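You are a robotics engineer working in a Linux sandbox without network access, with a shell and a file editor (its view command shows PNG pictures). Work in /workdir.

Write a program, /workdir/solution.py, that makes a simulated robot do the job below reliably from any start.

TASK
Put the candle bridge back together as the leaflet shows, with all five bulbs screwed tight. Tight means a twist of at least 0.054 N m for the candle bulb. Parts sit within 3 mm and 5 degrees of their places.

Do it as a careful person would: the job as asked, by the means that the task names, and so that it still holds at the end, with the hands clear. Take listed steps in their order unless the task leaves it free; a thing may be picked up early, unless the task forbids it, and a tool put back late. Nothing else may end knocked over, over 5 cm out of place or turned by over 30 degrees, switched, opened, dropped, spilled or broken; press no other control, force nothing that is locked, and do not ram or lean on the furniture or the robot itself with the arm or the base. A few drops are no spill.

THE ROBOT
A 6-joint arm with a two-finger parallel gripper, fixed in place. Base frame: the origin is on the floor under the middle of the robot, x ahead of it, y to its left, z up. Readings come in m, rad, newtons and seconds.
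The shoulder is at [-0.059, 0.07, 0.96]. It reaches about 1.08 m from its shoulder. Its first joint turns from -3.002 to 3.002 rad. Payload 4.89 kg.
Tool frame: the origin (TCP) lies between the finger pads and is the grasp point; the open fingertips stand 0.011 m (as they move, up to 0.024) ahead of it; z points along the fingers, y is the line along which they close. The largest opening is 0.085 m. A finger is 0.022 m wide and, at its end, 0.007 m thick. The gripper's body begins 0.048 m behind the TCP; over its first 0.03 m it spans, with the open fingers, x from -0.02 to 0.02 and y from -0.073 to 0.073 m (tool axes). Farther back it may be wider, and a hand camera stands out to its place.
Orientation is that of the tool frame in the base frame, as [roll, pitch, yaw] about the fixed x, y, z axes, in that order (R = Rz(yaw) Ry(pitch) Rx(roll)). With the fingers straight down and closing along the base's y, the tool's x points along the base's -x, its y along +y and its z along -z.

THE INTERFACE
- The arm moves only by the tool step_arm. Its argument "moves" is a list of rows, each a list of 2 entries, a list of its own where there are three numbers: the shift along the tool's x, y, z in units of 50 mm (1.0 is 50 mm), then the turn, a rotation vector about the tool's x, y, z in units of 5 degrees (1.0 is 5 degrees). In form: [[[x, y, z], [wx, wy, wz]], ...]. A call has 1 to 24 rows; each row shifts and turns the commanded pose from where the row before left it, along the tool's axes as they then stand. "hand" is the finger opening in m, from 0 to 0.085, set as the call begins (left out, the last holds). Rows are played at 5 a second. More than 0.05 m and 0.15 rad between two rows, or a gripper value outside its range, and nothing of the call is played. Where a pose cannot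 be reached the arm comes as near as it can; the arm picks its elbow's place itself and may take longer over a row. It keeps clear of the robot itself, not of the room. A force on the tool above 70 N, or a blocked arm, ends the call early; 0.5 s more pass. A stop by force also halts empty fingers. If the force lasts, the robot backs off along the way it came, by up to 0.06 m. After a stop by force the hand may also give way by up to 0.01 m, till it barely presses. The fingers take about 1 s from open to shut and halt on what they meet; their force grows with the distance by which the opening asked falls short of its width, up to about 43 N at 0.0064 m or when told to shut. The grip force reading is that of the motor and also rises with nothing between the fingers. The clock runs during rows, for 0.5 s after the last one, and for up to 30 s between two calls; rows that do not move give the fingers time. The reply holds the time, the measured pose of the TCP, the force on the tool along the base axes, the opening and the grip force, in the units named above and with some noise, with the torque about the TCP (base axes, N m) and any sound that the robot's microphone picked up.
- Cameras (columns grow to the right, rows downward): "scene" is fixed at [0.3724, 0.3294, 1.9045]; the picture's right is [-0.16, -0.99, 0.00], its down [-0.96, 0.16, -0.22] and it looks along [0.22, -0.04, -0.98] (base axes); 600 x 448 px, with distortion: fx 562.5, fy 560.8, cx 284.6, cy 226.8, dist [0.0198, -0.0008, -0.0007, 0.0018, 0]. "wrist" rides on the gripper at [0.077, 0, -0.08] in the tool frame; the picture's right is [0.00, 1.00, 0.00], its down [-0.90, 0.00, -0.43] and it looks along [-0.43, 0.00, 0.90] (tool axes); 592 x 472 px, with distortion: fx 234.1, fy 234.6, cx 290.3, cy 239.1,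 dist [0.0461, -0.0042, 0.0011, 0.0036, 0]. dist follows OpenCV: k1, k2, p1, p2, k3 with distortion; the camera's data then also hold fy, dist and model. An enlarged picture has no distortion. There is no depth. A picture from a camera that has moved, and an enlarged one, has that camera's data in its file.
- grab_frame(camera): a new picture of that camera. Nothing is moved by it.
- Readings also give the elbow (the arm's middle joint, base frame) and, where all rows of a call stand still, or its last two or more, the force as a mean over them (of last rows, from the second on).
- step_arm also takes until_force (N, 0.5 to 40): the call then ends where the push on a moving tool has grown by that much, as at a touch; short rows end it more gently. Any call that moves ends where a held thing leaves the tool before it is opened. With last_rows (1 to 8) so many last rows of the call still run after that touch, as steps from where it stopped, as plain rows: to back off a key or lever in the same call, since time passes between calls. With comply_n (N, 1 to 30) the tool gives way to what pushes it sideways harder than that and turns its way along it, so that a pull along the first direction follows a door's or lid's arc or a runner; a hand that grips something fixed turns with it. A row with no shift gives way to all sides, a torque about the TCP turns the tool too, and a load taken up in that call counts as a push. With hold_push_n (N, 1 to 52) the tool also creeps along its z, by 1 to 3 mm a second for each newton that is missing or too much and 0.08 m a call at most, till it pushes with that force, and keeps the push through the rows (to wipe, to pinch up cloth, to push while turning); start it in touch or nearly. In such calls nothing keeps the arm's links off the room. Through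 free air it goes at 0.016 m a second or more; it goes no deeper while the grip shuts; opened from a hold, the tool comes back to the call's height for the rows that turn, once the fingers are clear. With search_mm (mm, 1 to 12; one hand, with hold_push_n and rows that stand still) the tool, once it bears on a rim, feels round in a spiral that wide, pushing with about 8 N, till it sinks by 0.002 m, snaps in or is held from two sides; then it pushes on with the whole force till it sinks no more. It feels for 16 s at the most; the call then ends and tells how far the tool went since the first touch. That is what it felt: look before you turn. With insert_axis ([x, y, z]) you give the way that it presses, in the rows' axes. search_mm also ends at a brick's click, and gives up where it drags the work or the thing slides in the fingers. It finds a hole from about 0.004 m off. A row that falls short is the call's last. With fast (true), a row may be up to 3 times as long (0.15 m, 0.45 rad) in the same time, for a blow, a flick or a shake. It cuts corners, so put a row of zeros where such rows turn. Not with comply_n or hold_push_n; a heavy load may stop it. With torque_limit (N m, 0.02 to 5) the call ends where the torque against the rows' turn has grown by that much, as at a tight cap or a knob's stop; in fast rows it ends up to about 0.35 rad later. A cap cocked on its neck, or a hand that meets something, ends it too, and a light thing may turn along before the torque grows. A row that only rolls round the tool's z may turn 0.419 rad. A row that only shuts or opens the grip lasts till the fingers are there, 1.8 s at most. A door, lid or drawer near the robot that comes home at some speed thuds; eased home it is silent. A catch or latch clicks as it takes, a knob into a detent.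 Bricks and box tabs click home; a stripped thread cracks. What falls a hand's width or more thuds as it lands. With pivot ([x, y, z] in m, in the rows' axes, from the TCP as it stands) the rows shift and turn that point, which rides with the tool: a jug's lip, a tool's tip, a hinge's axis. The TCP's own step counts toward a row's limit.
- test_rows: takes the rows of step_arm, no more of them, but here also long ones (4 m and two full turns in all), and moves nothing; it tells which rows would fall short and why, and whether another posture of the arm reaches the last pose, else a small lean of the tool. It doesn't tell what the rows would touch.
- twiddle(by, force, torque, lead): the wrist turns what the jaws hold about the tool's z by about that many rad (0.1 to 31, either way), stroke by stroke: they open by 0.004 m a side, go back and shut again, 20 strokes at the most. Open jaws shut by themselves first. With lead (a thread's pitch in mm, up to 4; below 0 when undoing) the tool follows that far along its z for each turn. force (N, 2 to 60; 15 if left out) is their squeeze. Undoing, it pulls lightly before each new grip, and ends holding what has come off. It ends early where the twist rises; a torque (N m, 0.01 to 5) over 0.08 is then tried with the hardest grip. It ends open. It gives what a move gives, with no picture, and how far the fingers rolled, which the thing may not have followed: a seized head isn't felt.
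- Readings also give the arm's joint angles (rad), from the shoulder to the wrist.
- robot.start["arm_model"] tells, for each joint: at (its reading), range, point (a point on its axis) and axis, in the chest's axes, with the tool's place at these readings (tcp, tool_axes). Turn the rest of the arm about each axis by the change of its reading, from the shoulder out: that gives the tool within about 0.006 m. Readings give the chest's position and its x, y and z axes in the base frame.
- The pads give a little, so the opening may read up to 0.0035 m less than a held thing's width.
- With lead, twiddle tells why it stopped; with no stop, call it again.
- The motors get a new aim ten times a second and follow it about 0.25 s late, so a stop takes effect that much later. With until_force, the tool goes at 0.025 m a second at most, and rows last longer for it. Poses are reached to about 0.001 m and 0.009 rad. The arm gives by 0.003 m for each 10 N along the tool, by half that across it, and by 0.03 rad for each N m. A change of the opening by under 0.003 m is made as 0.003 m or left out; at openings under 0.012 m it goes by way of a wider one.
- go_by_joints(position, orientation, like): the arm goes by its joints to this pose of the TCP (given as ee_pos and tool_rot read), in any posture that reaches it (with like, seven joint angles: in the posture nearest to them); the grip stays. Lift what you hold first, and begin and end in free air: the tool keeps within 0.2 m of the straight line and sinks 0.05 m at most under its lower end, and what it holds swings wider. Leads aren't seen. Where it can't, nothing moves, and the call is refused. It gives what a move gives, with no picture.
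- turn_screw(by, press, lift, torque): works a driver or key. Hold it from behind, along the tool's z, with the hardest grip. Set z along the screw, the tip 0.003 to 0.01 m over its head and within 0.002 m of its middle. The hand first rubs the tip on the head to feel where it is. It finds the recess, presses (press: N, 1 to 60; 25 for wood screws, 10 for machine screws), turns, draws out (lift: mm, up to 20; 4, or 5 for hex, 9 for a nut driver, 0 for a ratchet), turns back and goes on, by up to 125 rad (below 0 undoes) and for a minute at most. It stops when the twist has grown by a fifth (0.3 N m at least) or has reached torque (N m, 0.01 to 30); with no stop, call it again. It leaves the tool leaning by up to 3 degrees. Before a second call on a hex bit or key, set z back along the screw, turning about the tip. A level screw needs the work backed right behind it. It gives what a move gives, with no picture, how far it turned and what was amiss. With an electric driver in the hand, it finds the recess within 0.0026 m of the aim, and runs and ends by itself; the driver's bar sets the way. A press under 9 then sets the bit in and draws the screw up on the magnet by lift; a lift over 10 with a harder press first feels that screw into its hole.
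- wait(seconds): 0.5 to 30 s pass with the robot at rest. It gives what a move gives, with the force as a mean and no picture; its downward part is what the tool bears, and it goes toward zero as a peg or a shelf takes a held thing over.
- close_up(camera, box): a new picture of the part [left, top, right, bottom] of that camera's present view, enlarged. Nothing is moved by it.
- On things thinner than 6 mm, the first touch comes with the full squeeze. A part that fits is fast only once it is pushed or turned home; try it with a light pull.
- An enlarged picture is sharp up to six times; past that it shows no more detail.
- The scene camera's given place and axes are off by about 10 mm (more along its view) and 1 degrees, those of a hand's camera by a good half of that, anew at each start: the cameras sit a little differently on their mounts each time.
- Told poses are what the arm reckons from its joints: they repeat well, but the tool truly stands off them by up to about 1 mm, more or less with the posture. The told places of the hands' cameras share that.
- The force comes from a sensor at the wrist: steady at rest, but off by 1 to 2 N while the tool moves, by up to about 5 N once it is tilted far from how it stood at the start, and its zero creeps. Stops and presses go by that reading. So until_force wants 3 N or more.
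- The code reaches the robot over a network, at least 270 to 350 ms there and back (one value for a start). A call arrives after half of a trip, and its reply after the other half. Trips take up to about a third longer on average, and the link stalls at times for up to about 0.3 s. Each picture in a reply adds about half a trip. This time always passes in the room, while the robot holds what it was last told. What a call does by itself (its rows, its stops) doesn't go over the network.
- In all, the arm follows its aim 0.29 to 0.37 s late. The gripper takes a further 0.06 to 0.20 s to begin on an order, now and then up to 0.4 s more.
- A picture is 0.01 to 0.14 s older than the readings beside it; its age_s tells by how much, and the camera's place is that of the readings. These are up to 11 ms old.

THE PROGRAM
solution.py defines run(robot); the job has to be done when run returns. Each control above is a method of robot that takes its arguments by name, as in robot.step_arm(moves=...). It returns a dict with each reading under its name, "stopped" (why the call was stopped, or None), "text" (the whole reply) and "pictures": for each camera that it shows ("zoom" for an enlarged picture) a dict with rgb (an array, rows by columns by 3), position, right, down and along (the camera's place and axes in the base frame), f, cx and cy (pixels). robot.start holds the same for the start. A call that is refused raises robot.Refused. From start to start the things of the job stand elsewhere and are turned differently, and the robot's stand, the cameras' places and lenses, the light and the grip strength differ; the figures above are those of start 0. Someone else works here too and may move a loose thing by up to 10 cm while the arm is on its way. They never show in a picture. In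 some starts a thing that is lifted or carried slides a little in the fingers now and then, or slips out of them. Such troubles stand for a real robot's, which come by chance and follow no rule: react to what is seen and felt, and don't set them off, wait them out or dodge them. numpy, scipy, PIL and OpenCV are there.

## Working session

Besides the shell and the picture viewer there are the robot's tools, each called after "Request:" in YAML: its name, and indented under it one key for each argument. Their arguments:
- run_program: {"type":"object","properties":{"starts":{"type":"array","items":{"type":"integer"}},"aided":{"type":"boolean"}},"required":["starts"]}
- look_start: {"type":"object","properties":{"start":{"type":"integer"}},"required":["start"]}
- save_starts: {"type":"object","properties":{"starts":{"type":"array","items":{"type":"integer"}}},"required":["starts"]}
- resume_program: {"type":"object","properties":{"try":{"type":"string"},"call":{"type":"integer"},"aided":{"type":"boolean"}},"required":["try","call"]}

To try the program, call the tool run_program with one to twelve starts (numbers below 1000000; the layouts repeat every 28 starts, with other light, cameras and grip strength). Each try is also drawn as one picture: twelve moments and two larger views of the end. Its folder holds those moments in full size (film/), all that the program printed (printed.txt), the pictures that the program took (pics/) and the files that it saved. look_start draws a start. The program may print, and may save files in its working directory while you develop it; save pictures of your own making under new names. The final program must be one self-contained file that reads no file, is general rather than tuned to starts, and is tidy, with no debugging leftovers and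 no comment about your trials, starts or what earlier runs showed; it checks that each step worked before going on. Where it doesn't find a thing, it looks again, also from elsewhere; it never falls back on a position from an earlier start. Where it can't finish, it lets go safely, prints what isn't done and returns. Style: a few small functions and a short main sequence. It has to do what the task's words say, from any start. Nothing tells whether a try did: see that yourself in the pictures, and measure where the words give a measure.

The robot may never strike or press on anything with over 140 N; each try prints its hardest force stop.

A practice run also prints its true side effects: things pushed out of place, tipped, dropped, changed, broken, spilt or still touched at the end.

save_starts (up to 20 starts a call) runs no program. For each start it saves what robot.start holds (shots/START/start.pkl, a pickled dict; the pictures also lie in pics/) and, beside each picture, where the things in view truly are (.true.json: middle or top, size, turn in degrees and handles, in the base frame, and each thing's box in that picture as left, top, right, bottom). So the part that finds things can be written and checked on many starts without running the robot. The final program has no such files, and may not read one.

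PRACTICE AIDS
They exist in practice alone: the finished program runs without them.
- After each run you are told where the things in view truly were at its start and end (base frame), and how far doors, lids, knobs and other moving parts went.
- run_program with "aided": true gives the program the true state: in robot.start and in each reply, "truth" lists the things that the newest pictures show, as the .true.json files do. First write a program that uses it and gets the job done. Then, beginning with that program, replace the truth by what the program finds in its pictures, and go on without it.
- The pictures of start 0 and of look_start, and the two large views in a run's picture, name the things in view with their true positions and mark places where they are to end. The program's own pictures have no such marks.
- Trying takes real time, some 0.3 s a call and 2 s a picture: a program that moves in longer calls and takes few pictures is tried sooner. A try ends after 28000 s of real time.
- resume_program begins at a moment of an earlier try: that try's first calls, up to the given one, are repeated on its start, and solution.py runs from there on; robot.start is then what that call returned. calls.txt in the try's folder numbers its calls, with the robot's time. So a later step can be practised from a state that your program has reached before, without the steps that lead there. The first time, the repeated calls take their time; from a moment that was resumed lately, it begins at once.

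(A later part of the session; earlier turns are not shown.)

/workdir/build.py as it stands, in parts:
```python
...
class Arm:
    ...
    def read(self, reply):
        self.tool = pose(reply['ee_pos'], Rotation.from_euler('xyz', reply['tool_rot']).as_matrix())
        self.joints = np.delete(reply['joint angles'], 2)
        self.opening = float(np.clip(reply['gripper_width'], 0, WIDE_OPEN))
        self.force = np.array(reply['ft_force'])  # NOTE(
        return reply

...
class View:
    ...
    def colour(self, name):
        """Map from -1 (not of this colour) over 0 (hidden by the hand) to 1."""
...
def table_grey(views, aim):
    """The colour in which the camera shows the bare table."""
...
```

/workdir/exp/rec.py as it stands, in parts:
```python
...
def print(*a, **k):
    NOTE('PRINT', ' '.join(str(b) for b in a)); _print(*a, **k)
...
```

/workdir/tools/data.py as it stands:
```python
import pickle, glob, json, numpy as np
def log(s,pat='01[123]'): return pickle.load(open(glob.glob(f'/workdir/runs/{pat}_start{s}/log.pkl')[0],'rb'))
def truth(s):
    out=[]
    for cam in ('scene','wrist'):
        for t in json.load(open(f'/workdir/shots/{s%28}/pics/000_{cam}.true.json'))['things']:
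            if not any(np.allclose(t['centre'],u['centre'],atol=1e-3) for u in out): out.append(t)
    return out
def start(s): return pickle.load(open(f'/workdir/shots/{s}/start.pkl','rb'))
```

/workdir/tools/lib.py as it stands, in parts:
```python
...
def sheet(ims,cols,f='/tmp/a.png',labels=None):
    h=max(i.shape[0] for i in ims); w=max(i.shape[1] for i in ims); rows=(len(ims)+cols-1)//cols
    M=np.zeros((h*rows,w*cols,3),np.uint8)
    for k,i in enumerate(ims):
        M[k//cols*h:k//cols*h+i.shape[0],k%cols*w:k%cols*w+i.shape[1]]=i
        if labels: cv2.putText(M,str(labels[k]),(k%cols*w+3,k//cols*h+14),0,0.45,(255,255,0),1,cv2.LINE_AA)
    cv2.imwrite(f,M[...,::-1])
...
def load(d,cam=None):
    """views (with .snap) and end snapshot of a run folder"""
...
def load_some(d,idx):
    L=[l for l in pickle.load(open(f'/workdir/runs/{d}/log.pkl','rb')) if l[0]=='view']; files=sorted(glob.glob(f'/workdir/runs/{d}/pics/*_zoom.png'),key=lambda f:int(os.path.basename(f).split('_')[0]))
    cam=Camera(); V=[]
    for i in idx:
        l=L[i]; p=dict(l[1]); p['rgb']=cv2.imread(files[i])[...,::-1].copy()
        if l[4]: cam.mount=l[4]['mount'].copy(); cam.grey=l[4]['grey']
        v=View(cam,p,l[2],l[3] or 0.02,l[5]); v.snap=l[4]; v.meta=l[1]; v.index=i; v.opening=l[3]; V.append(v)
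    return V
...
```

Request:
run_program:
  starts: [30,32,33,34,35,36,40,41,42,43,45,46]

```text
start 30: the program ran to its end; ended at 81 s after 33 calls; force stops 0; side effects: none; picture: runs/028_start30/film.png
truly, at the start (base frame, m): candle bridge middle [0.691, 0.179, 0.821], turned -91.0 degrees; drip ring middle [0.684, 0.642, 0.746], turned 133.0 degrees; candle sleeve middle [0.759, 0.583, 0.77], turned -47.0 degrees; drip ring middle [0.853, 0.462, 0.746], turned 17.0 degrees; candle sleeve middle [0.503, 0.207, 0.77], turned 159.0 degrees; drip ring middle [0.617, 0.403, 0.758], turned -37.0 degrees; candle sleeve middle [0.788, 0.356, 0.77], turned -151.0 degrees; drip ring middle [0.579, 0.236, 0.746], turned -133.0 degrees; candle sleeve middle [0.811, 0.543, 0.77], turned 50.0 degrees; drip ring middle [0.554, 0.316, 0.746], turned 65.0 degrees; candle sleeve middle [0.844, 0.366, 0.77], turned 161.0 degrees; fir tree middle [0.514, 0.063, 0.777], turned 151.0 degrees; toadstool middle [0.828, 0.008, 0.768], turned -22.0 degrees; candle bulb middle [0.497, -0.167, 0.748], turned -100.0 degrees; candle bulb middle [0.604, 0.02, 0.748], turned -139.0 degrees; candle bulb middle [0.691, -0.198, 0.748], turned 154.0 degrees
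truly, at the end (base frame, m): candle bridge middle [0.691, 0.179, 0.821], turned -91.0 degrees; drip ring middle [0.684, 0.642, 0.746], turned 133.0 degrees; candle sleeve middle [0.759, 0.583, 0.77], turned -47.0 degrees; drip ring middle [0.853, 0.462, 0.746], turned 17.0 degrees; candle sleeve middle [0.503, 0.207, 0.77], turned 159.0 degrees; drip ring middle [0.617, 0.403, 0.758], turned -37.0 degrees; candle sleeve middle [0.788, 0.356, 0.77], turned -151.0 degrees; drip ring middle [0.579, 0.236, 0.746], turned -133.0 degrees; candle sleeve middle [0.811, 0.543, 0.77], turned 50.0 degrees; drip ring middle [0.554, 0.316, 0.746], turned 65.0 degrees; candle sleeve middle [0.844, 0.366, 0.77], turned 161.0 degrees; fir tree middle [0.514, 0.063, 0.777], turned 151.0 degrees; toadstool middle [0.828, 0.008, 0.768], turned -22.0 degrees; fir tree middle [0.844, -0.14, 0.777], turned -114.0 degrees; candle bulb middle [0.497, -0.167, 0.748], turned -100.0 degrees; candle bulb middle [0.604, 0.02, 0.748], turned -139.0 degrees
 ring 5  tree 2 stool 1 leeve 5  bulb 4
real 90 cpu 15 calls 33

start 32: the program ran to its end; ended at 82 s after 33 calls; force stops 0; side effects: none; picture: runs/028_start32/film.png
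truly, at the start (base frame, m): candle bridge middle [0.657, 0.16, 0.821], turned -91.0 degrees; drip ring middle [0.436, 0.169, 0.746], turned 137.0 degrees; candle sleeve middle [0.553, 0.422, 0.782], turned -138.0 degrees; drip ring middle [0.532, 0.231, 0.746], turned 98.0 degrees; candle sleeve middle [0.513, 0.437, 0.782], turned -129.0 degrees; drip ring middle [0.603, 0.603, 0.746], turned 168.0 degrees; candle sleeve middle [0.566, 0.301, 0.77], turned -56.0 degrees; drip ring middle [0.502, 0.589, 0.746], turned -57.0 degrees; candle sleeve middle [0.629, 0.368, 0.77], turned 28.0 degrees; drip ring middle [0.713, 0.588, 0.746], turned 149.0 degrees; candle sleeve middle [0.503, 0.361, 0.77], turned 10.0 degrees; fir tree middle [0.465, -0.165, 0.777], turned 107.0 degrees; toadstool middle [0.552, -0.002, 0.768], turned 118.0 degrees; fir tree middle [0.554, 0.067, 0.777], turned -31.0 degrees; candle bulb middle [0.427, 0.055, 0.748], turned 159.0 degrees; candle bulb middle [0.421, 0.008, 0.748], turned -34.0 degrees
truly, at the end (base frame, m): candle bridge middle [0.657, 0.16, 0.821], turned -91.0 degrees; drip ring middle [0.436, 0.169, 0.746], turned 137.0 degrees; candle sleeve middle [0.553, 0.422, 0.782], turned -138.0 degrees; drip ring middle [0.532, 0.231, 0.746], turned 98.0 degrees; candle sleeve middle [0.513, 0.437, 0.782], turned -129.0 degrees; drip ring middle [0.603, 0.603, 0.746], turned 168.0 degrees; candle sleeve middle [0.566, 0.301, 0.77], turned -56.0 degrees; drip ring middle [0.502, 0.589, 0.746], turned -57.0 degrees; candle sleeve middle [0.629, 0.368, 0.77], turned 28.0 degrees; drip ring middle [0.713, 0.588, 0.746], turned 149.0 degrees; candle sleeve middle [0.503, 0.361, 0.77], turned 10.0 degrees; fir tree middle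 [0.465, -0.165, 0.777], turned 107.0 degrees; toadstool middle [0.552, -0.002, 0.768], turned 118.0 degrees; fir tree middle [0.554, 0.067, 0.777], turned -31.0 degrees; candle bulb middle [0.427, 0.055, 0.748], turned 159.0 degrees; candle bulb middle [0.421, 0.008, 0.748], turned -34.0 degrees
 ring 5  tree 2 stool 1 leeve 5  bulb 5
real 87 cpu 15 calls 33

start 33: the program ran to its end; ended at 87 s after 34 calls; force stops 0; side effects: none; picture: runs/028_start33/film.png
truly, at the start (base frame, m): candle bridge middle [0.694, 0.259, 0.821], turned -93.0 degrees; drip ring middle [0.837, 0.703, 0.746], turned 20.0 degrees; candle sleeve middle [0.49, 0.537, 0.77], turned 35.0 degrees; drip ring middle [0.492, 0.381, 0.746], turned 125.0 degrees; candle sleeve middle [0.551, 0.402, 0.77], turned -74.0 degrees; drip ring middle [0.617, 0.702, 0.746], turned 172.0 degrees; candle sleeve middle [0.81, 0.512, 0.77], turned 154.0 degrees; drip ring middle [0.818, 0.421, 0.746], turned 107.0 degrees; candle sleeve middle [0.508, 0.47, 0.77], turned 154.0 degrees; drip ring middle [0.708, 0.679, 0.746], turned -167.0 degrees; candle sleeve middle [0.64, 0.484, 0.77], turned 39.0 degrees; fir tree middle [0.5, -0.102, 0.777], turned 15.0 degrees; toadstool middle [0.516, 0.134, 0.768], turned -12.0 degrees; fir tree middle [0.94, 0.004, 0.777], turned 125.0 degrees; candle bulb middle [0.851, 0.044, 0.748], turned -109.0 degrees; candle bulb middle [0.543, -0.1, 0.748], turned -3.0 degrees
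truly, at the end (base frame, m): candle bridge middle [0.694, 0.259, 0.821], turned -93.0 degrees; drip ring middle [0.837, 0.703, 0.746], turned 20.0 degrees; candle sleeve middle [0.49, 0.537, 0.77], turned 35.0 degrees; drip ring middle [0.492, 0.381, 0.746], turned 125.0 degrees; candle sleeve middle [0.551, 0.402, 0.77], turned -74.0 degrees; drip ring middle [0.617, 0.702, 0.746], turned 172.0 degrees; candle sleeve middle [0.81, 0.512, 0.77], turned 154.0 degrees; drip ring middle [0.818, 0.421, 0.746], turned 107.0 degrees; candle sleeve middle [0.508, 0.47, 0.77], turned 154.0 degrees; drip ring middle [0.708, 0.679, 0.746], turned -167.0 degrees; candle sleeve middle [0.64, 0.484, 0.77], turned 39.0 degrees; fir tree middle [0.5, -0.102, 0.777], turned 15.0 degrees; toadstool middle [0.516, 0.134, 0.768], turned -12.0 degrees; fir tree middle [0.94, 0.004, 0.777], turned 125.0 degrees; candle bulb middle [0.851, 0.044, 0.748], turned -109.0 degrees; candle bulb middle [0.543, -0.1, 0.748], turned -3.0 degrees
 ring 5  tree 2 stool 1 leeve 5  bulb 5
real 88 cpu 18 calls 34

start 34: the program ran to its end; ended at 131 s after 55 calls; force stops 0; side effects: none; picture: runs/028_start34/film.png
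truly, at the start (base frame, m): candle bridge middle [0.645, 0.099, 0.821], turned -171.0 degrees; drip ring middle [0.855, 0.512, 0.746], turned -100.0 degrees; candle sleeve middle [0.793, 0.338, 0.77], turned -170.0 degrees; drip ring middle [0.709, 0.599, 0.746], turned 132.0 degrees; candle sleeve middle [0.711, 0.287, 0.77], turned 163.0 degrees; drip ring middle [0.714, 0.381, 0.752], turned 42.0 degrees; candle sleeve middle [0.76, 0.315, 0.77], turned -100.0 degrees; drip ring middle [0.495, 0.327, 0.746], turned -109.0 degrees; candle sleeve middle [0.86, 0.415, 0.77], turned -81.0 degrees; drip ring middle [0.53, 0.236, 0.746], turned -93.0 degrees; candle sleeve middle [0.639, 0.284, 0.77], turned 144.0 degrees; fir tree middle [0.495, -0.073, 0.777], turned -102.0 degrees; toadstool middle [0.942, -0.107, 0.754], turned -80.0 degrees; fir tree middle [0.715, -0.191, 0.777], turned 154.0 degrees; candle bulb middle [0.473, -0.177, 0.748], turned -11.0 degrees; candle bulb middle [0.484, -0.028, 0.748], turned -65.0 degrees
truly, at the end (base frame, m): candle bridge middle [0.645, 0.099, 0.821], turned -171.0 degrees; drip ring middle [0.855, 0.512, 0.746], turned -100.0 degrees; candle sleeve middle [0.793, 0.338, 0.77], turned -170.0 degrees; drip ring middle [0.709, 0.599, 0.746], turned 132.0 degrees; candle sleeve middle [0.711, 0.287, 0.77], turned 163.0 degrees; drip ring middle [0.714, 0.381, 0.752], turned 42.0 degrees; candle sleeve middle [0.76, 0.315, 0.77], turned -100.0 degrees; drip ring middle [0.495, 0.327, 0.746], turned -109.0 degrees; candle sleeve middle [0.86, 0.415, 0.77], turned -81.0 degrees; drip ring middle [0.53, 0.236, 0.746], turned -93.0 degrees; candle sleeve middle [0.639, 0.284, 0.77], turned 144.0 degrees; fir tree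 middle [0.495, -0.073, 0.777], turned -102.0 degrees; toadstool middle [0.942, -0.107, 0.754], turned -80.0 degrees; fir tree middle [0.715, -0.191, 0.777], turned 154.0 degrees; candle bulb middle [0.473, -0.177, 0.748], turned -11.0 degrees; candle bulb middle [0.484, -0.028, 0.748], turned -65.0 degrees
looking again: the candle bridge is not in view
looking again: the candle bridge is not in view
looking again: the candle bridge is not in view
trying again: the work place was not recognised
 ring 5  tree 2 stool 1 leeve 5  bulb 5
real 114 cpu 24 calls 55

start 35: the program ran to its end; ended at 76 s after 32 calls; force stops 0; side effects: none; picture: runs/028_start35/film.png
truly, at the start (base frame, m): candle bridge middle [0.75, 0.273, 0.821], turned -92.0 degrees; drip ring middle [0.609, 0.44, 0.746], turned -176.0 degrees; candle sleeve middle [0.589, 0.662, 0.77], turned 112.0 degrees; drip ring middle [0.522, 0.372, 0.746], turned -24.0 degrees; candle sleeve middle [0.618, 0.549, 0.782], turned -101.0 degrees; drip ring middle [0.882, 0.671, 0.746], turned -9.0 degrees; candle sleeve middle [0.503, 0.488, 0.77], turned 146.0 degrees; drip ring middle [0.616, 0.335, 0.746], turned 29.0 degrees; candle sleeve middle [0.685, 0.48, 0.77], turned -166.0 degrees; drip ring middle [0.849, 0.517, 0.746], turned -14.0 degrees; candle sleeve middle [0.535, 0.665, 0.77], turned 15.0 degrees; fir tree middle [0.645, 0.11, 0.777], turned -99.0 degrees; toadstool middle [0.481, 0.102, 0.768], turned -104.0 degrees; fir tree middle [0.512, 0.213, 0.777], turned 97.0 degrees; candle bulb middle [0.635, 0.183, 0.748], turned 11.0 degrees; candle bulb middle [0.593, 0.185, 0.748], turned 20.0 degrees
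truly, at the end (base frame, m): candle bridge middle [0.75, 0.273, 0.821], turned -92.0 degrees; drip ring middle [0.609, 0.44, 0.746], turned -176.0 degrees; candle sleeve middle [0.589, 0.662, 0.77], turned 112.0 degrees; drip ring middle [0.522, 0.372, 0.746], turned -24.0 degrees; candle sleeve middle [0.618, 0.549, 0.782], turned -101.0 degrees; drip ring middle [0.882, 0.671, 0.746], turned -9.0 degrees; candle sleeve middle [0.503, 0.488, 0.77], turned 146.0 degrees; drip ring middle [0.616, 0.335, 0.746], turned 29.0 degrees; candle sleeve middle [0.685, 0.48, 0.77], turned -166.0 degrees; drip ring middle [0.849, 0.517, 0.746], turned -14.0 degrees; candle sleeve middle [0.535, 0.665, 0.77], turned 15.0 degrees; fir tree middle [0.645, 0.11, 0.777], turned -99.0 degrees; toadstool middle [0.481, 0.102, 0.768], turned -104.0 degrees; fir tree middle [0.512, 0.213, 0.777], turned 97.0 degrees; candle bulb middle [0.635, 0.183, 0.748], turned 11.0 degrees; candle bulb middle [0.593, 0.185, 0.748], turned 20.0 degrees
 ring 6  tree 2 stool 1 leeve 4  bulb 6
real 81 cpu 19 calls 32

start 36: the program ran to its end; ended at 74 s after 32 calls; force stops 0; side effects: none; picture: runs/028_start36/film.png
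truly, at the start (base frame, m): candle bridge middle [0.595, 0.315, 0.821], turned -87.0 degrees; drip ring middle [0.772, 0.579, 0.746], turned -173.0 degrees; candle sleeve middle [0.49, 0.356, 0.77], turned 5.0 degrees; drip ring middle [0.427, 0.506, 0.746], turned -110.0 degrees; candle sleeve middle [0.731, 0.509, 0.77], turned -72.0 degrees; drip ring middle [0.708, 0.391, 0.746], turned -156.0 degrees; candle sleeve middle [0.483, 0.411, 0.77], turned 32.0 degrees; drip ring middle [0.648, 0.752, 0.746], turned 158.0 degrees; candle sleeve middle [0.716, 0.731, 0.77], turned 176.0 degrees; drip ring middle [0.674, 0.555, 0.758], turned -136.0 degrees; candle sleeve middle [0.564, 0.717, 0.77], turned 114.0 degrees; fir tree middle [0.426, 0.251, 0.777], turned 160.0 degrees; toadstool middle [0.49, 0.213, 0.768], turned 88.0 degrees; fir tree middle [0.732, 0.079, 0.777], turned 146.0 degrees; candle bulb middle [0.689, 0.25, 0.748], turned -62.0 degrees; candle bulb middle [0.374, 0.128, 0.748], turned 119.0 degrees
truly, at the end (base frame, m): candle bridge middle [0.595, 0.315, 0.821], turned -87.0 degrees; drip ring middle [0.772, 0.579, 0.746], turned -173.0 degrees; candle sleeve middle [0.49, 0.356, 0.77], turned 5.0 degrees; drip ring middle [0.427, 0.506, 0.746], turned -110.0 degrees; candle sleeve middle [0.731, 0.509, 0.77], turned -72.0 degrees; drip ring middle [0.708, 0.391, 0.746], turned -156.0 degrees; candle sleeve middle [0.483, 0.411, 0.77], turned 32.0 degrees; drip ring middle [0.648, 0.752, 0.746], turned 158.0 degrees; candle sleeve middle [0.716, 0.731, 0.77], turned 176.0 degrees; drip ring middle [0.674, 0.555, 0.758], turned -136.0 degrees; candle sleeve middle [0.564, 0.717, 0.77], turned 114.0 degrees; fir tree middle [0.426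, 0.251, 0.777], turned 160.0 degrees; toadstool middle [0.49, 0.213, 0.768], turned 88.0 degrees; fir tree middle [0.732, 0.079, 0.777], turned 146.0 degrees; candle bulb middle [0.689, 0.25, 0.748], turned -62.0 degrees; candle bulb middle [0.374, 0.128, 0.748], turned 119.0 degrees
 ring 5  tree 2 stool 1 leeve 5  bulb 7
real 98 cpu 20 calls 32

start 40: the program ran to its end; ended at 83 s after 34 calls; force stops 0; side effects: none; picture: runs/028_start40/film.png
truly, at the start (base frame, m): candle bridge middle [0.661, 0.184, 0.821], turned -106.0 degrees; drip ring middle [0.785, 0.556, 0.753], turned -18.0 degrees; candle sleeve middle [0.658, 0.531, 0.782], turned 168.0 degrees; drip ring middle [0.688, 0.461, 0.758], turned 87.0 degrees; candle sleeve middle [0.858, 0.303, 0.77], turned 158.0 degrees; drip ring middle [0.829, 0.359, 0.746], turned -126.0 degrees; candle sleeve middle [0.817, 0.492, 0.782], turned 84.0 degrees; drip ring middle [0.57, 0.607, 0.746], turned -81.0 degrees; candle sleeve middle [0.517, 0.42, 0.77], turned -103.0 degrees; drip ring middle [0.82, 0.223, 0.746], turned 71.0 degrees; candle sleeve middle [0.898, 0.539, 0.77], turned 55.0 degrees; fir tree middle [0.827, 0.141, 0.777], turned -15.0 degrees; toadstool middle [0.524, -0.151, 0.768], turned 59.0 degrees; fir tree middle [0.902, -0.066, 0.777], turned -96.0 degrees; candle bulb middle [0.824, -0.008, 0.748], turned -92.0 degrees; candle bulb middle [0.743, -0.022, 0.748], turned 166.0 degrees
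truly, at the end (base frame, m): candle bridge middle [0.661, 0.184, 0.821], turned -106.0 degrees; drip ring middle [0.785, 0.556, 0.753], turned -18.0 degrees; candle sleeve middle [0.658, 0.531, 0.782], turned 168.0 degrees; drip ring middle [0.688, 0.461, 0.758], turned 87.0 degrees; candle sleeve middle [0.858, 0.303, 0.77], turned 158.0 degrees; drip ring middle [0.829, 0.359, 0.746], turned -126.0 degrees; candle sleeve middle [0.817, 0.492, 0.782], turned 84.0 degrees; drip ring middle [0.57, 0.607, 0.746], turned -81.0 degrees; candle sleeve middle [0.517, 0.42, 0.77], turned -103.0 degrees; drip ring middle [0.82, 0.223, 0.746], turned 71.0 degrees; candle sleeve middle [0.898, 0.539, 0.77], turned 55.0 degrees; fir tree middle [0.827, 0.141, 0.777], turned -15.0 degrees; toadstool middle [0.524, -0.151, 0.768], turned 59.0 degrees; fir tree middle [0.902, -0.066, 0.777], turned -96.0 degrees; candle bulb middle [0.824, -0.008, 0.748], turned -92.0 degrees; candle bulb middle [0.743, -0.022, 0.748], turned 166.0 degrees
 ring 5  tree 2 stool 3 leeve 5  bulb 5
real 97 cpu 19 calls 34

start 41: the program ran to its end; ended at 85 s after 34 calls; force stops 0; side effects: none; picture: runs/028_start41/film.png
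truly, at the start (base frame, m): candle bridge middle [0.714, 0.246, 0.821], turned -91.0 degrees; drip ring middle [0.507, 0.636, 0.746], turned -42.0 degrees; candle sleeve middle [0.475, 0.435, 0.77], turned 121.0 degrees; drip ring middle [0.582, 0.649, 0.746], turned 172.0 degrees; candle sleeve middle [0.667, 0.57, 0.782], turned 118.0 degrees; drip ring middle [0.597, 0.306, 0.746], turned -63.0 degrees; candle sleeve middle [0.579, 0.396, 0.77], turned -73.0 degrees; drip ring middle [0.716, 0.692, 0.746], turned -36.0 degrees; candle sleeve middle [0.538, 0.526, 0.782], turned -152.0 degrees; drip ring middle [0.785, 0.527, 0.758], turned -14.0 degrees; candle sleeve middle [0.706, 0.515, 0.782], turned -21.0 degrees; fir tree middle [0.551, 0.046, 0.777], turned -12.0 degrees; toadstool middle [0.855, -0.157, 0.768], turned -26.0 degrees; fir tree middle [0.569, 0.157, 0.777], turned -176.0 degrees; candle bulb middle [0.856, -0.058, 0.748], turned -84.0 degrees; candle bulb middle [0.58, 0.216, 0.748], turned -59.0 degrees
truly, at the end (base frame, m): candle bridge middle [0.714, 0.246, 0.821], turned -91.0 degrees; drip ring middle [0.507, 0.636, 0.746], turned -42.0 degrees; candle sleeve middle [0.475, 0.435, 0.77], turned 121.0 degrees; drip ring middle [0.582, 0.649, 0.746], turned 172.0 degrees; candle sleeve middle [0.667, 0.57, 0.782], turned 118.0 degrees; drip ring middle [0.597, 0.306, 0.746], turned -63.0 degrees; candle sleeve middle [0.579, 0.396, 0.77], turned -73.0 degrees; drip ring middle [0.716, 0.692, 0.746], turned -36.0 degrees; candle sleeve middle [0.538, 0.526, 0.782], turned -152.0 degrees; drip ring middle [0.785, 0.527, 0.758], turned -14.0 degrees; candle sleeve middle [0.706, 0.515, 0.782], turned -21.0 degrees; fir tree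 middle [0.551, 0.046, 0.777], turned -12.0 degrees; toadstool middle [0.855, -0.157, 0.768], turned -26.0 degrees; fir tree middle [0.569, 0.157, 0.777], turned -176.0 degrees; candle bulb middle [0.856, -0.058, 0.748], turned -84.0 degrees; candle bulb middle [0.58, 0.216, 0.748], turned -59.0 degrees
 ring 5  tree 2 stool 1 leeve 5  bulb 4
real 94 cpu 17 calls 34

start 42: the program ran to its end; ended at 87 s after 34 calls; force stops 0; side effects: none; picture: runs/028_start42/film.png
truly, at the start (base frame, m): candle bridge middle [0.698, 0.278, 0.821], turned -92.0 degrees; drip ring middle [0.557, 0.156, 0.746], turned -173.0 degrees; candle sleeve middle [0.597, 0.701, 0.77], turned 32.0 degrees; drip ring middle [0.513, 0.434, 0.746], turned -74.0 degrees; candle sleeve middle [0.839, 0.486, 0.749], turned 5.0 degrees; drip ring middle [0.772, 0.652, 0.758], turned 53.0 degrees; candle sleeve middle [0.544, 0.67, 0.782], turned -79.0 degrees; drip ring middle [0.837, 0.357, 0.746], turned 175.0 degrees; candle sleeve middle [0.778, 0.577, 0.782], turned 160.0 degrees; drip ring middle [0.699, 0.573, 0.758], turned 85.0 degrees; candle sleeve middle [0.863, 0.549, 0.77], turned 93.0 degrees; fir tree middle [0.479, 0.223, 0.777], turned 164.0 degrees; toadstool middle [0.827, -0.007, 0.768], turned 104.0 degrees; fir tree middle [0.494, 0.052, 0.777], turned -138.0 degrees; candle bulb middle [0.618, 0.354, 0.747], turned -117.0 degrees; candle bulb middle [0.476, -0.02, 0.748], turned 101.0 degrees
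truly, at the end (base frame, m): candle bridge middle [0.698, 0.278, 0.821], turned -92.0 degrees; drip ring middle [0.557, 0.156, 0.746], turned -173.0 degrees; candle sleeve middle [0.597, 0.701, 0.77], turned 32.0 degrees; drip ring middle [0.513, 0.434, 0.746], turned -74.0 degrees; candle sleeve middle [0.839, 0.486, 0.749], turned 5.0 degrees; drip ring middle [0.772, 0.652, 0.758], turned 53.0 degrees; candle sleeve middle [0.544, 0.67, 0.782], turned -79.0 degrees; drip ring middle [0.837, 0.357, 0.746], turned 175.0 degrees; candle sleeve middle [0.778, 0.577, 0.782], turned 160.0 degrees; drip ring middle [0.699, 0.573, 0.758], turned 85.0 degrees; candle sleeve middle [0.863, 0.549, 0.77], turned 93.0 degrees; fir tree middle [0.479, 0.223, 0.777], turned 164.0 degrees; toadstool middle [0.827, -0.007, 0.768], turned 104.0 degrees; fir tree middle [0.494, 0.052, 0.777], turned -138.0 degrees; candle bulb middle [0.618, 0.354, 0.747], turned -117.0 degrees; candle bulb middle [0.476, -0.02, 0.748], turned 101.0 degrees
 ring 5  tree 2 stool 1 leeve 5  bulb 5
real 85 cpu 18 calls 34

start 43: the program ran to its end; ended at 83 s after 32 calls; force stops 0; side effects: none; picture: runs/028_start43/film.png
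truly, at the start (base frame, m): candle bridge middle [0.655, 0.23, 0.821], turned -90.0 degrees; drip ring middle [0.463, 0.339, 0.746], turned 24.0 degrees; candle sleeve middle [0.485, 0.39, 0.77], turned 3.0 degrees; drip ring middle [0.494, 0.244, 0.746], turned -169.0 degrees; candle sleeve middle [0.439, 0.562, 0.77], turned -60.0 degrees; drip ring middle [0.76, 0.4, 0.746], turned 158.0 degrees; candle sleeve middle [0.652, 0.518, 0.782], turned 123.0 degrees; drip ring middle [0.825, 0.551, 0.746], turned 60.0 degrees; candle sleeve middle [0.745, 0.627, 0.749], turned -3.0 degrees; drip ring middle [0.634, 0.678, 0.746], turned -18.0 degrees; candle sleeve middle [0.56, 0.327, 0.77], turned -144.0 degrees; fir tree middle [0.488, 0.087, 0.777], turned -14.0 degrees; toadstool middle [0.505, -0.149, 0.768], turned -48.0 degrees; fir tree middle [0.765, 0.184, 0.777], turned -129.0 degrees; candle bulb middle [0.477, 0.037, 0.748], turned -18.0 degrees; candle bulb middle [0.428, -0.076, 0.748], turned 46.0 degrees
truly, at the end (base frame, m): candle bridge middle [0.655, 0.23, 0.821], turned -90.0 degrees; drip ring middle [0.463, 0.339, 0.746], turned 24.0 degrees; candle sleeve middle [0.485, 0.39, 0.77], turned 3.0 degrees; drip ring middle [0.494, 0.244, 0.746], turned -169.0 degrees; candle sleeve middle [0.439, 0.562, 0.77], turned -60.0 degrees; drip ring middle [0.76, 0.4, 0.746], turned 158.0 degrees; candle sleeve middle [0.652, 0.518, 0.782], turned 123.0 degrees; drip ring middle [0.825, 0.551, 0.746], turned 60.0 degrees; candle sleeve middle [0.745, 0.627, 0.749], turned -3.0 degrees; drip ring middle [0.634, 0.678, 0.746], turned -18.0 degrees; candle sleeve middle [0.56, 0.327, 0.77], turned -144.0 degrees; fir tree middle [0.488, 0.087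, 0.777], turned -14.0 degrees; toadstool middle [0.505, -0.149, 0.768], turned -48.0 degrees; fir tree middle [0.765, 0.184, 0.777], turned -129.0 degrees; candle bulb middle [0.477, 0.037, 0.748], turned -18.0 degrees; candle bulb middle [0.428, -0.076, 0.748], turned 46.0 degrees
 ring 6  tree 2 stool 1 leeve 5  bulb 5
real 95 cpu 17 calls 32

start 45: the program ran to its end; ended at 83 s after 34 calls; force stops 0; side effects: none; picture: runs/028_start45/film.png
truly, at the start (base frame, m): candle bridge middle [0.755, 0.23, 0.821], turned -90.0 degrees; drip ring middle [0.645, 0.433, 0.755], turned 167.0 degrees; candle sleeve middle [0.673, 0.637, 0.77], turned -122.0 degrees; drip ring middle [0.85, 0.574, 0.758], turned -75.0 degrees; candle sleeve middle [0.712, 0.503, 0.782], turned 172.0 degrees; drip ring middle [0.922, 0.622, 0.746], turned 6.0 degrees; candle sleeve middle [0.521, 0.537, 0.77], turned -69.0 degrees; drip ring middle [0.599, 0.278, 0.746], turned -74.0 degrees; candle sleeve middle [0.88, 0.376, 0.77], turned 116.0 degrees; drip ring middle [0.866, 0.512, 0.754], turned -83.0 degrees; candle sleeve middle [0.539, 0.631, 0.77], turned 9.0 degrees; fir tree middle [0.542, 0.077, 0.777], turned 90.0 degrees; toadstool middle [0.538, -0.137, 0.768], turned 159.0 degrees; fir tree middle [0.6, 0.119, 0.777], turned 58.0 degrees; candle bulb middle [0.862, -0.012, 0.748], turned -109.0 degrees; candle bulb middle [0.856, 0.054, 0.748], turned -136.0 degrees
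truly, at the end (base frame, m): candle bridge middle [0.755, 0.23, 0.821], turned -90.0 degrees; drip ring middle [0.645, 0.433, 0.755], turned 167.0 degrees; candle sleeve middle [0.673, 0.637, 0.77], turned -122.0 degrees; drip ring middle [0.85, 0.574, 0.758], turned -75.0 degrees; candle sleeve middle [0.712, 0.503, 0.782], turned 172.0 degrees; drip ring middle [0.922, 0.622, 0.746], turned 6.0 degrees; candle sleeve middle [0.521, 0.537, 0.77], turned -69.0 degrees; drip ring middle [0.599, 0.278, 0.746], turned -74.0 degrees; candle sleeve middle [0.88, 0.376, 0.77], turned 116.0 degrees; drip ring middle [0.866, 0.512, 0.754], turned -83.0 degrees; candle sleeve middle [0.539, 0.631, 0.77], turned 9.0 degrees; fir tree middle [0.542, 0.077, 0.777], turned 90.0 degrees; toadstool middle [0.538, -0.137, 0.768], turned 159.0 degrees; fir tree middle [0.6, 0.119, 0.777], turned 58.0 degrees; candle bulb middle [0.862, -0.012, 0.748], turned -109.0 degrees; candle bulb middle [0.856, 0.054, 0.748], turned -136.0 degrees
 ring 5  tree 2 stool 1 leeve 5  bulb 6
real 96 cpu 18 calls 34

start 46: the program ran to its end; ended at 82 s after 33 calls; force stops 0; side effects: none; picture: runs/028_start46/film.png
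truly, at the start (base frame, m): candle bridge middle [0.658, 0.276, 0.821], turned -91.0 degrees; drip ring middle [0.742, 0.492, 0.755], turned 155.0 degrees; candle sleeve middle [0.781, 0.556, 0.77], turned -31.0 degrees; drip ring middle [0.531, 0.3, 0.746], turned -173.0 degrees; candle sleeve middle [0.607, 0.708, 0.77], turned -90.0 degrees; drip ring middle [0.547, 0.379, 0.746], turned 87.0 degrees; candle sleeve middle [0.623, 0.514, 0.782], turned -10.0 degrees; drip ring middle [0.749, 0.731, 0.746], turned 149.0 degrees; candle sleeve middle [0.576, 0.557, 0.782], turned 163.0 degrees; drip ring middle [0.743, 0.622, 0.758], turned -152.0 degrees; candle sleeve middle [0.438, 0.5, 0.77], turned -63.0 degrees; fir tree middle [0.498, -0.117, 0.764], turned 173.0 degrees; toadstool middle [0.451, 0.111, 0.768], turned 125.0 degrees; fir tree middle [0.878, -0.035, 0.777], turned -166.0 degrees; candle bulb middle [0.46, 0.293, 0.748], turned 149.0 degrees; candle bulb middle [0.558, 0.11, 0.748], turned 63.0 degrees
truly, at the end (base frame, m): candle bridge middle [0.658, 0.276, 0.821], turned -91.0 degrees; drip ring middle [0.742, 0.492, 0.755], turned 155.0 degrees; candle sleeve middle [0.781, 0.556, 0.77], turned -31.0 degrees; drip ring middle [0.531, 0.3, 0.746], turned -173.0 degrees; candle sleeve middle [0.607, 0.708, 0.77], turned -90.0 degrees; drip ring middle [0.547, 0.379, 0.746], turned 87.0 degrees; candle sleeve middle [0.623, 0.514, 0.782], turned -10.0 degrees; drip ring middle [0.749, 0.731, 0.746], turned 149.0 degrees; candle sleeve middle [0.576, 0.557, 0.782], turned 163.0 degrees; drip ring middle [0.743, 0.622, 0.758], turned -152.0 degrees; candle sleeve middle [0.438, 0.5, 0.77], turned -63.0 degrees; fir tree middle [0.498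, -0.117, 0.764], turned 173.0 degrees; toadstool middle [0.451, 0.111, 0.768], turned 125.0 degrees; fir tree middle [0.878, -0.035, 0.777], turned -166.0 degrees; candle bulb middle [0.46, 0.293, 0.748], turned 149.0 degrees; candle bulb middle [0.558, 0.11, 0.748], turned 63.0 degrees
 ring 5  tree 2 stool 1 leeve 5  bulb 6
real 99 cpu 18 calls 33
```

Request:
run_program:
  starts: [47,50,52,53,54,55]

```text
start 47: the program ran to its end; ended at 134 s after 63 calls; force stops 0; side effects: none; picture: runs/029_start47/film.png
truly, at the start (base frame, m): candle bridge middle [0.649, 0.185, 0.821], turned -88.0 degrees; drip ring middle [0.774, 0.318, 0.746], turned -115.0 degrees; candle sleeve middle [0.435, 0.552, 0.77], turned -25.0 degrees; drip ring middle [0.508, 0.271, 0.746], turned 128.0 degrees; candle sleeve middle [0.423, 0.295, 0.77], turned -98.0 degrees; drip ring middle [0.496, 0.353, 0.746], turned -153.0 degrees; candle sleeve middle [0.769, 0.488, 0.77], turned 118.0 degrees; drip ring middle [0.766, 0.134, 0.746], turned 47.0 degrees; candle sleeve middle [0.565, 0.587, 0.77], turned -71.0 degrees; drip ring middle [0.855, 0.52, 0.746], turned 175.0 degrees; candle sleeve middle [0.731, 0.562, 0.77], turned 35.0 degrees; fir tree middle [0.452, 0.006, 0.777], turned 3.0 degrees; toadstool middle [0.493, 0.181, 0.768], turned 27.0 degrees; fir tree middle [0.534, 0.114, 0.777], turned -17.0 degrees; candle bulb middle [0.553, -0.026, 0.748], turned -175.0 degrees; candle bulb middle [0.769, -0.202, 0.748], turned -165.0 degrees
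truly, at the end (base frame, m): candle bridge middle [0.649, 0.185, 0.821], turned -88.0 degrees; drip ring middle [0.774, 0.318, 0.746], turned -115.0 degrees; candle sleeve middle [0.435, 0.552, 0.77], turned -25.0 degrees; drip ring middle [0.508, 0.271, 0.746], turned 128.0 degrees; candle sleeve middle [0.423, 0.295, 0.77], turned -98.0 degrees; drip ring middle [0.496, 0.353, 0.746], turned -153.0 degrees; candle sleeve middle [0.769, 0.488, 0.77], turned 118.0 degrees; drip ring middle [0.766, 0.134, 0.746], turned 47.0 degrees; candle sleeve middle [0.565, 0.587, 0.77], turned -71.0 degrees; drip ring middle [0.855, 0.52, 0.746], turned 175.0 degrees; candle sleeve middle [0.731, 0.562, 0.77], turned 35.0 degrees; fir tree middle [0.452, 0.006, 0.777], turned 3.0 degrees; toadstool middle [0.493, 0.181, 0.768], turned 27.0 degrees; fir tree middle [0.534, 0.114, 0.777], turned -17.0 degrees; candle bulb middle [0.553, -0.026, 0.748], turned -175.0 degrees; candle bulb middle [0.769, -0.202, 0.748], turned -165.0 degrees
looking again: a board is not in view
looking again: the candle bridge is not in view
looking again: the candle bridge is not in view
trying again: the work place was not recognised
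looking again: the candle bridge is not in view
looking again: the candle bridge is not in view
looking again: the candle bridge is not in view
trying again: the work place was not recognised
looking again: the candle bridge is not in view
looking again: the candle bridge is not in view
looking again: the candle bridge is not in view
Traceback (most recent call last):
  File "solution.py", line 2049, in run
    try: main(_Counted(robot))
         ~~~~^^^^^^^^^^^^^^^^^
  File "solution.py", line 1989, in run
    job = Job(robot); attempt(job.get_bearings)
                      ~~~~~~~^^^^^^^^^^^^^^^^^^
  File "solution.py", line 1965, in attempt
    return step()
  File "solution.py", line 1558, in get_bearings
    wide = self.find_fixtures()
  File "solution.py", line 1527, in find_fixtures
    raise Trouble('the work place was not recognised')
<run_path>.Trouble: the work place was not recognised
real 104 cpu 18 calls 63

start 50: the program ran to its end; ended at 84 s after 33 calls; force stops 0; side effects: none; picture: runs/029_start50/film.png
truly, at the start (base frame, m): candle bridge middle [0.655, 0.23, 0.821], turned -90.0 degrees; drip ring middle [0.53, 0.202, 0.746], turned 155.0 degrees; candle sleeve middle [0.632, 0.657, 0.77], turned -79.0 degrees; drip ring middle [0.785, 0.366, 0.746], turned 85.0 degrees; candle sleeve middle [0.616, 0.611, 0.77], turned 140.0 degrees; drip ring middle [0.819, 0.44, 0.746], turned -93.0 degrees; candle sleeve middle [0.443, 0.512, 0.77], turned 33.0 degrees; drip ring middle [0.649, 0.447, 0.758], turned -123.0 degrees; candle sleeve middle [0.517, 0.343, 0.77], turned 90.0 degrees; drip ring middle [0.5, 0.603, 0.754], turned 166.0 degrees; candle sleeve middle [0.459, 0.409, 0.77], turned 82.0 degrees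; fir tree middle [0.45, 0.1, 0.777], turned 125.0 degrees; toadstool middle [0.766, 0.147, 0.768], turned -155.0 degrees; fir tree middle [0.507, 0.123, 0.777], turned 173.0 degrees; candle bulb middle [0.756, 0.056, 0.748], turned -149.0 degrees; candle bulb middle [0.455, 0.022, 0.748], turned 24.0 degrees
truly, at the end (base frame, m): candle bridge middle [0.655, 0.23, 0.821], turned -90.0 degrees; drip ring middle [0.53, 0.202, 0.746], turned 155.0 degrees; candle sleeve middle [0.632, 0.657, 0.77], turned -79.0 degrees; drip ring middle [0.785, 0.366, 0.746], turned 85.0 degrees; candle sleeve middle [0.616, 0.611, 0.77], turned 140.0 degrees; drip ring middle [0.819, 0.44, 0.746], turned -93.0 degrees; candle sleeve middle [0.443, 0.512, 0.77], turned 33.0 degrees; drip ring middle [0.649, 0.447, 0.758], turned -123.0 degrees; candle sleeve middle [0.517, 0.343, 0.77], turned 90.0 degrees; drip ring middle [0.5, 0.603, 0.754], turned 166.0 degrees; candle sleeve middle [0.459, 0.409, 0.77], turned 82.0 degrees; fir tree middle [0.45, 0.1, 0.777], turned 125.0 degrees; toadstool middle [0.766, 0.147, 0.768], turned -155.0 degrees; fir tree middle [0.507, 0.123, 0.777], turned 173.0 degrees; candle bulb middle [0.756, 0.056, 0.748], turned -149.0 degrees; candle bulb middle [0.455, 0.022, 0.748], turned 24.0 degrees
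 ring 5  tree 2 stool 1 leeve 5  bulb 7
real 87 cpu 18 calls 33

start 52: the program ran to its end; ended at 82 s after 33 calls; force stops 0; side effects: none; picture: runs/029_start52/film.png
truly, at the start (base frame, m): candle bridge middle [0.667, 0.341, 0.821], turned -90.0 degrees; drip ring middle [0.603, 0.748, 0.746], turned 99.0 degrees; candle sleeve middle [0.536, 0.433, 0.77], turned -67.0 degrees; drip ring middle [0.771, 0.461, 0.746], turned -122.0 degrees; candle sleeve middle [0.764, 0.666, 0.77], turned -85.0 degrees; drip ring middle [0.735, 0.739, 0.746], turned 85.0 degrees; candle sleeve middle [0.448, 0.457, 0.77], turned 81.0 degrees; drip ring middle [0.557, 0.489, 0.746], turned 35.0 degrees; candle sleeve middle [0.762, 0.522, 0.77], turned 36.0 degrees; drip ring middle [0.46, 0.576, 0.758], turned 31.0 degrees; candle sleeve middle [0.601, 0.596, 0.782], turned -163.0 degrees; fir tree middle [0.905, 0.083, 0.777], turned 30.0 degrees; toadstool middle [0.452, 0.2, 0.768], turned -174.0 degrees; fir tree middle [0.795, -0.059, 0.777], turned 157.0 degrees; candle bulb middle [0.413, 0.245, 0.748], turned -7.0 degrees; candle bulb middle [0.52, 0.292, 0.748], turned -6.0 degrees
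truly, at the end (base frame, m): candle bridge middle [0.667, 0.341, 0.821], turned -90.0 degrees; drip ring middle [0.603, 0.748, 0.746], turned 99.0 degrees; candle sleeve middle [0.536, 0.433, 0.77], turned -67.0 degrees; drip ring middle [0.771, 0.461, 0.746], turned -122.0 degrees; candle sleeve middle [0.764, 0.666, 0.77], turned -85.0 degrees; drip ring middle [0.735, 0.739, 0.746], turned 85.0 degrees; candle sleeve middle [0.448, 0.457, 0.77], turned 81.0 degrees; drip ring middle [0.557, 0.489, 0.746], turned 35.0 degrees; candle sleeve middle [0.762, 0.522, 0.77], turned 36.0 degrees; drip ring middle [0.46, 0.576, 0.758], turned 31.0 degrees; candle sleeve middle [0.601, 0.596, 0.782], turned -163.0 degrees; fir tree middle [0.905, 0.083, 0.777], turned 30.0 degrees; toadstool middle [0.452, 0.2, 0.768], turned -174.0 degrees; fir tree middle [0.795, -0.059, 0.777], turned 157.0 degrees; candle bulb middle [0.413, 0.245, 0.748], turned -7.0 degrees; candle bulb middle [0.52, 0.292, 0.748], turned -6.0 degrees
 ring 5  tree 2 stool 1 leeve 5  bulb 5
real 89 cpu 19 calls 33

start 53: the program ran to its end; ended at 84 s after 34 calls; force stops 0; side effects: none; picture: runs/029_start53/film.png
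truly, at the start (base frame, m): candle bridge middle [0.555, 0.28, 0.821], turned -90.0 degrees; drip ring middle [0.437, 0.238, 0.746], turned -41.0 degrees; candle sleeve middle [0.612, 0.628, 0.782], turned 174.0 degrees; drip ring middle [0.355, 0.276, 0.746], turned 43.0 degrees; candle sleeve middle [0.444, 0.395, 0.77], turned -25.0 degrees; drip ring middle [0.459, 0.749, 0.746], turned -144.0 degrees; candle sleeve middle [0.385, 0.577, 0.782], turned -78.0 degrees; drip ring middle [0.551, 0.691, 0.746], turned -173.0 degrees; candle sleeve middle [0.367, 0.482, 0.77], turned 27.0 degrees; drip ring middle [0.362, 0.408, 0.746], turned -33.0 degrees; candle sleeve middle [0.694, 0.6, 0.77], turned 150.0 degrees; fir tree middle [0.338, 0.036, 0.777], turned 21.0 degrees; toadstool middle [0.341, 0.126, 0.768], turned -21.0 degrees; fir tree middle [0.773, -0.02, 0.777], turned 132.0 degrees; candle bulb middle [0.664, 0.166, 0.748], turned -143.0 degrees; candle bulb middle [0.336, 0.196, 0.748], turned 117.0 degrees
truly, at the end (base frame, m): candle bridge middle [0.555, 0.28, 0.821], turned -90.0 degrees; drip ring middle [0.437, 0.238, 0.746], turned -41.0 degrees; candle sleeve middle [0.612, 0.628, 0.782], turned 174.0 degrees; drip ring middle [0.355, 0.276, 0.746], turned 43.0 degrees; candle sleeve middle [0.444, 0.395, 0.77], turned -25.0 degrees; drip ring middle [0.459, 0.749, 0.746], turned -144.0 degrees; candle sleeve middle [0.385, 0.577, 0.782], turned -78.0 degrees; drip ring middle [0.551, 0.691, 0.746], turned -173.0 degrees; candle sleeve middle [0.367, 0.482, 0.77], turned 27.0 degrees; drip ring middle [0.362, 0.408, 0.746], turned -33.0 degrees; candle sleeve middle [0.694, 0.6, 0.77], turned 150.0 degrees; fir tree middle [0.338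, 0.036, 0.777], turned 21.0 degrees; toadstool middle [0.341, 0.126, 0.768], turned -21.0 degrees; fir tree middle [0.773, -0.02, 0.777], turned 132.0 degrees; candle bulb middle [0.664, 0.166, 0.748], turned -143.0 degrees; candle bulb middle [0.336, 0.196, 0.748], turned 117.0 degrees
 ring 5  tree 2 stool 1 leeve 5  bulb 7
real 86 cpu 17 calls 34

start 54: the program ran to its end; ended at 86 s after 34 calls; force stops 0; side effects: none; picture: runs/029_start54/film.png
truly, at the start (base frame, m): candle bridge middle [0.605, 0.13, 0.821], turned -90.0 degrees; drip ring middle [0.769, 0.278, 0.746], turned -14.0 degrees; candle sleeve middle [0.482, 0.532, 0.77], turned -54.0 degrees; drip ring middle [0.641, 0.34, 0.756], turned 58.0 degrees; candle sleeve middle [0.436, 0.297, 0.749], turned 178.0 degrees; drip ring middle [0.711, 0.199, 0.746], turned -130.0 degrees; candle sleeve middle [0.731, 0.469, 0.77], turned 147.0 degrees; drip ring middle [0.454, 0.218, 0.746], turned -24.0 degrees; candle sleeve middle [0.397, 0.477, 0.77], turned -16.0 degrees; drip ring middle [0.367, 0.286, 0.746], turned -19.0 degrees; candle sleeve middle [0.745, 0.52, 0.77], turned 54.0 degrees; fir tree middle [0.437, 0.004, 0.777], turned 134.0 degrees; toadstool middle [0.379, -0.217, 0.768], turned 178.0 degrees; fir tree middle [0.506, 0.131, 0.777], turned -128.0 degrees; candle bulb middle [0.446, -0.066, 0.748], turned -45.0 degrees; candle bulb middle [0.55, -0.068, 0.748], turned -33.0 degrees
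truly, at the end (base frame, m): candle bridge middle [0.605, 0.13, 0.821], turned -90.0 degrees; drip ring middle [0.769, 0.278, 0.746], turned -14.0 degrees; candle sleeve middle [0.482, 0.532, 0.77], turned -54.0 degrees; drip ring middle [0.641, 0.34, 0.756], turned 58.0 degrees; candle sleeve middle [0.436, 0.297, 0.749], turned 178.0 degrees; drip ring middle [0.711, 0.199, 0.746], turned -130.0 degrees; candle sleeve middle [0.731, 0.469, 0.77], turned 147.0 degrees; drip ring middle [0.454, 0.218, 0.746], turned -24.0 degrees; candle sleeve middle [0.397, 0.477, 0.77], turned -16.0 degrees; drip ring middle [0.367, 0.286, 0.746], turned -19.0 degrees; candle sleeve middle [0.745, 0.52, 0.77], turned 54.0 degrees; fir tree middle [0.437, 0.004, 0.777], turned 134.0 degrees; toadstool middle [0.379, -0.217, 0.768], turned 178.0 degrees; fir tree middle [0.506, 0.131, 0.777], turned -128.0 degrees; candle bulb middle [0.446, -0.066, 0.748], turned -45.0 degrees; candle bulb middle [0.55, -0.068, 0.748], turned -33.0 degrees
 ring 5  tree 2 stool 1 leeve 5  bulb 5
real 68 cpu 14 calls 34

start 55: the program ran to its end; ended at 80 s after 33 calls; force stops 0; side effects: none; picture: runs/029_start55/film.png
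truly, at the start (base frame, m): candle bridge middle [0.655, 0.28, 0.821], turned -90.0 degrees; drip ring middle [0.583, 0.722, 0.746], turned -59.0 degrees; candle sleeve middle [0.502, 0.277, 0.77], turned -30.0 degrees; drip ring middle [0.526, 0.344, 0.746], turned 79.0 degrees; candle sleeve middle [0.77, 0.63, 0.77], turned -44.0 degrees; drip ring middle [0.763, 0.412, 0.746], turned -66.0 degrees; candle sleeve middle [0.791, 0.346, 0.77], turned 9.0 degrees; drip ring middle [0.575, 0.527, 0.758], turned -106.0 degrees; candle sleeve middle [0.448, 0.597, 0.77], turned 41.0 degrees; drip ring middle [0.819, 0.512, 0.746], turned 35.0 degrees; candle sleeve middle [0.527, 0.471, 0.77], turned -74.0 degrees; fir tree middle [0.711, -0.101, 0.755], turned 165.0 degrees; toadstool middle [0.522, 0.196, 0.768], turned 93.0 degrees; fir tree middle [0.792, 0.153, 0.777], turned -159.0 degrees; candle bulb middle [0.547, 0.257, 0.748], turned 110.0 degrees; candle bulb middle [0.75, 0.301, 0.748], turned 132.0 degrees
truly, at the end (base frame, m): candle bridge middle [0.655, 0.28, 0.821], turned -90.0 degrees; drip ring middle [0.583, 0.722, 0.746], turned -59.0 degrees; candle sleeve middle [0.502, 0.277, 0.77], turned -30.0 degrees; drip ring middle [0.526, 0.344, 0.746], turned 79.0 degrees; candle sleeve middle [0.77, 0.63, 0.77], turned -44.0 degrees; drip ring middle [0.763, 0.412, 0.746], turned -66.0 degrees; candle sleeve middle [0.791, 0.346, 0.77], turned 9.0 degrees; drip ring middle [0.575, 0.527, 0.758], turned -106.0 degrees; candle sleeve middle [0.448, 0.597, 0.77], turned 41.0 degrees; drip ring middle [0.819, 0.512, 0.746], turned 35.0 degrees; candle sleeve middle [0.527, 0.471, 0.77], turned -74.0 degrees; fir tree middle [0.711, -0.101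, 0.755], turned 165.0 degrees; toadstool middle [0.522, 0.196, 0.768], turned 93.0 degrees; fir tree middle [0.792, 0.153, 0.777], turned -159.0 degrees; candle bulb middle [0.547, 0.257, 0.748], turned 110.0 degrees; candle bulb middle [0.75, 0.301, 0.748], turned 132.0 degrees
 ring 5  tree 2 stool 1 leeve 5  bulb 6
real 81 cpu 15 calls 33
```

```bash
cd /workdir && cat > /tmp/t14.py <<'E'
exec(open('/workdir/tools/lib.py').read())
ims=[]
for d in ('029_start47','028_start34'):
    V=load_some(d,[0,1,2]); sc=__import__('json').load(open(f'runs/{d}/pics/000_scene.json')); al=np.array(sc['along']); aim=sc['position']+al*(0.74-sc['position'][2])/al[2]
    g=table_grey(V,aim); V[0].camera.grey=g; print(d,g,aim)
    for v in V[:2]:
        ims.append(cv2.resize(v.rgb,(440,350),interpolation=cv2.INTER_AREA))
        ims.append(cv2.resize(np.uint8(np.dstack([np.maximum(v.colour(n),0)*255 for n in('red','wood','wood')])),(440,350)))
sheet(ims,4)
E
python3 /tmp/t14.py; grep -h boards runs/029_start47/notes.txt runs/028_start34/notes.txt
```

```text
029_start47 [156.024 144.818 130.257] [0.557 0.283 0.74 ]
028_start34 [120.762 120.117 113.733] [0.758 0.153 0.74 ]
v2 c7 boards (1.62 0.35 0.78 1.50 0.35 0.96 1.05 0.58 0.83)
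v11 c28 boards (1.42 1.46 0.94 1.50 1.30 0.95 0.84 0.86 1.26)
v23 c55 boards (1.67 1.34 0.92 1.41 1.89 1.05 1.04 1.33 1.68)
```

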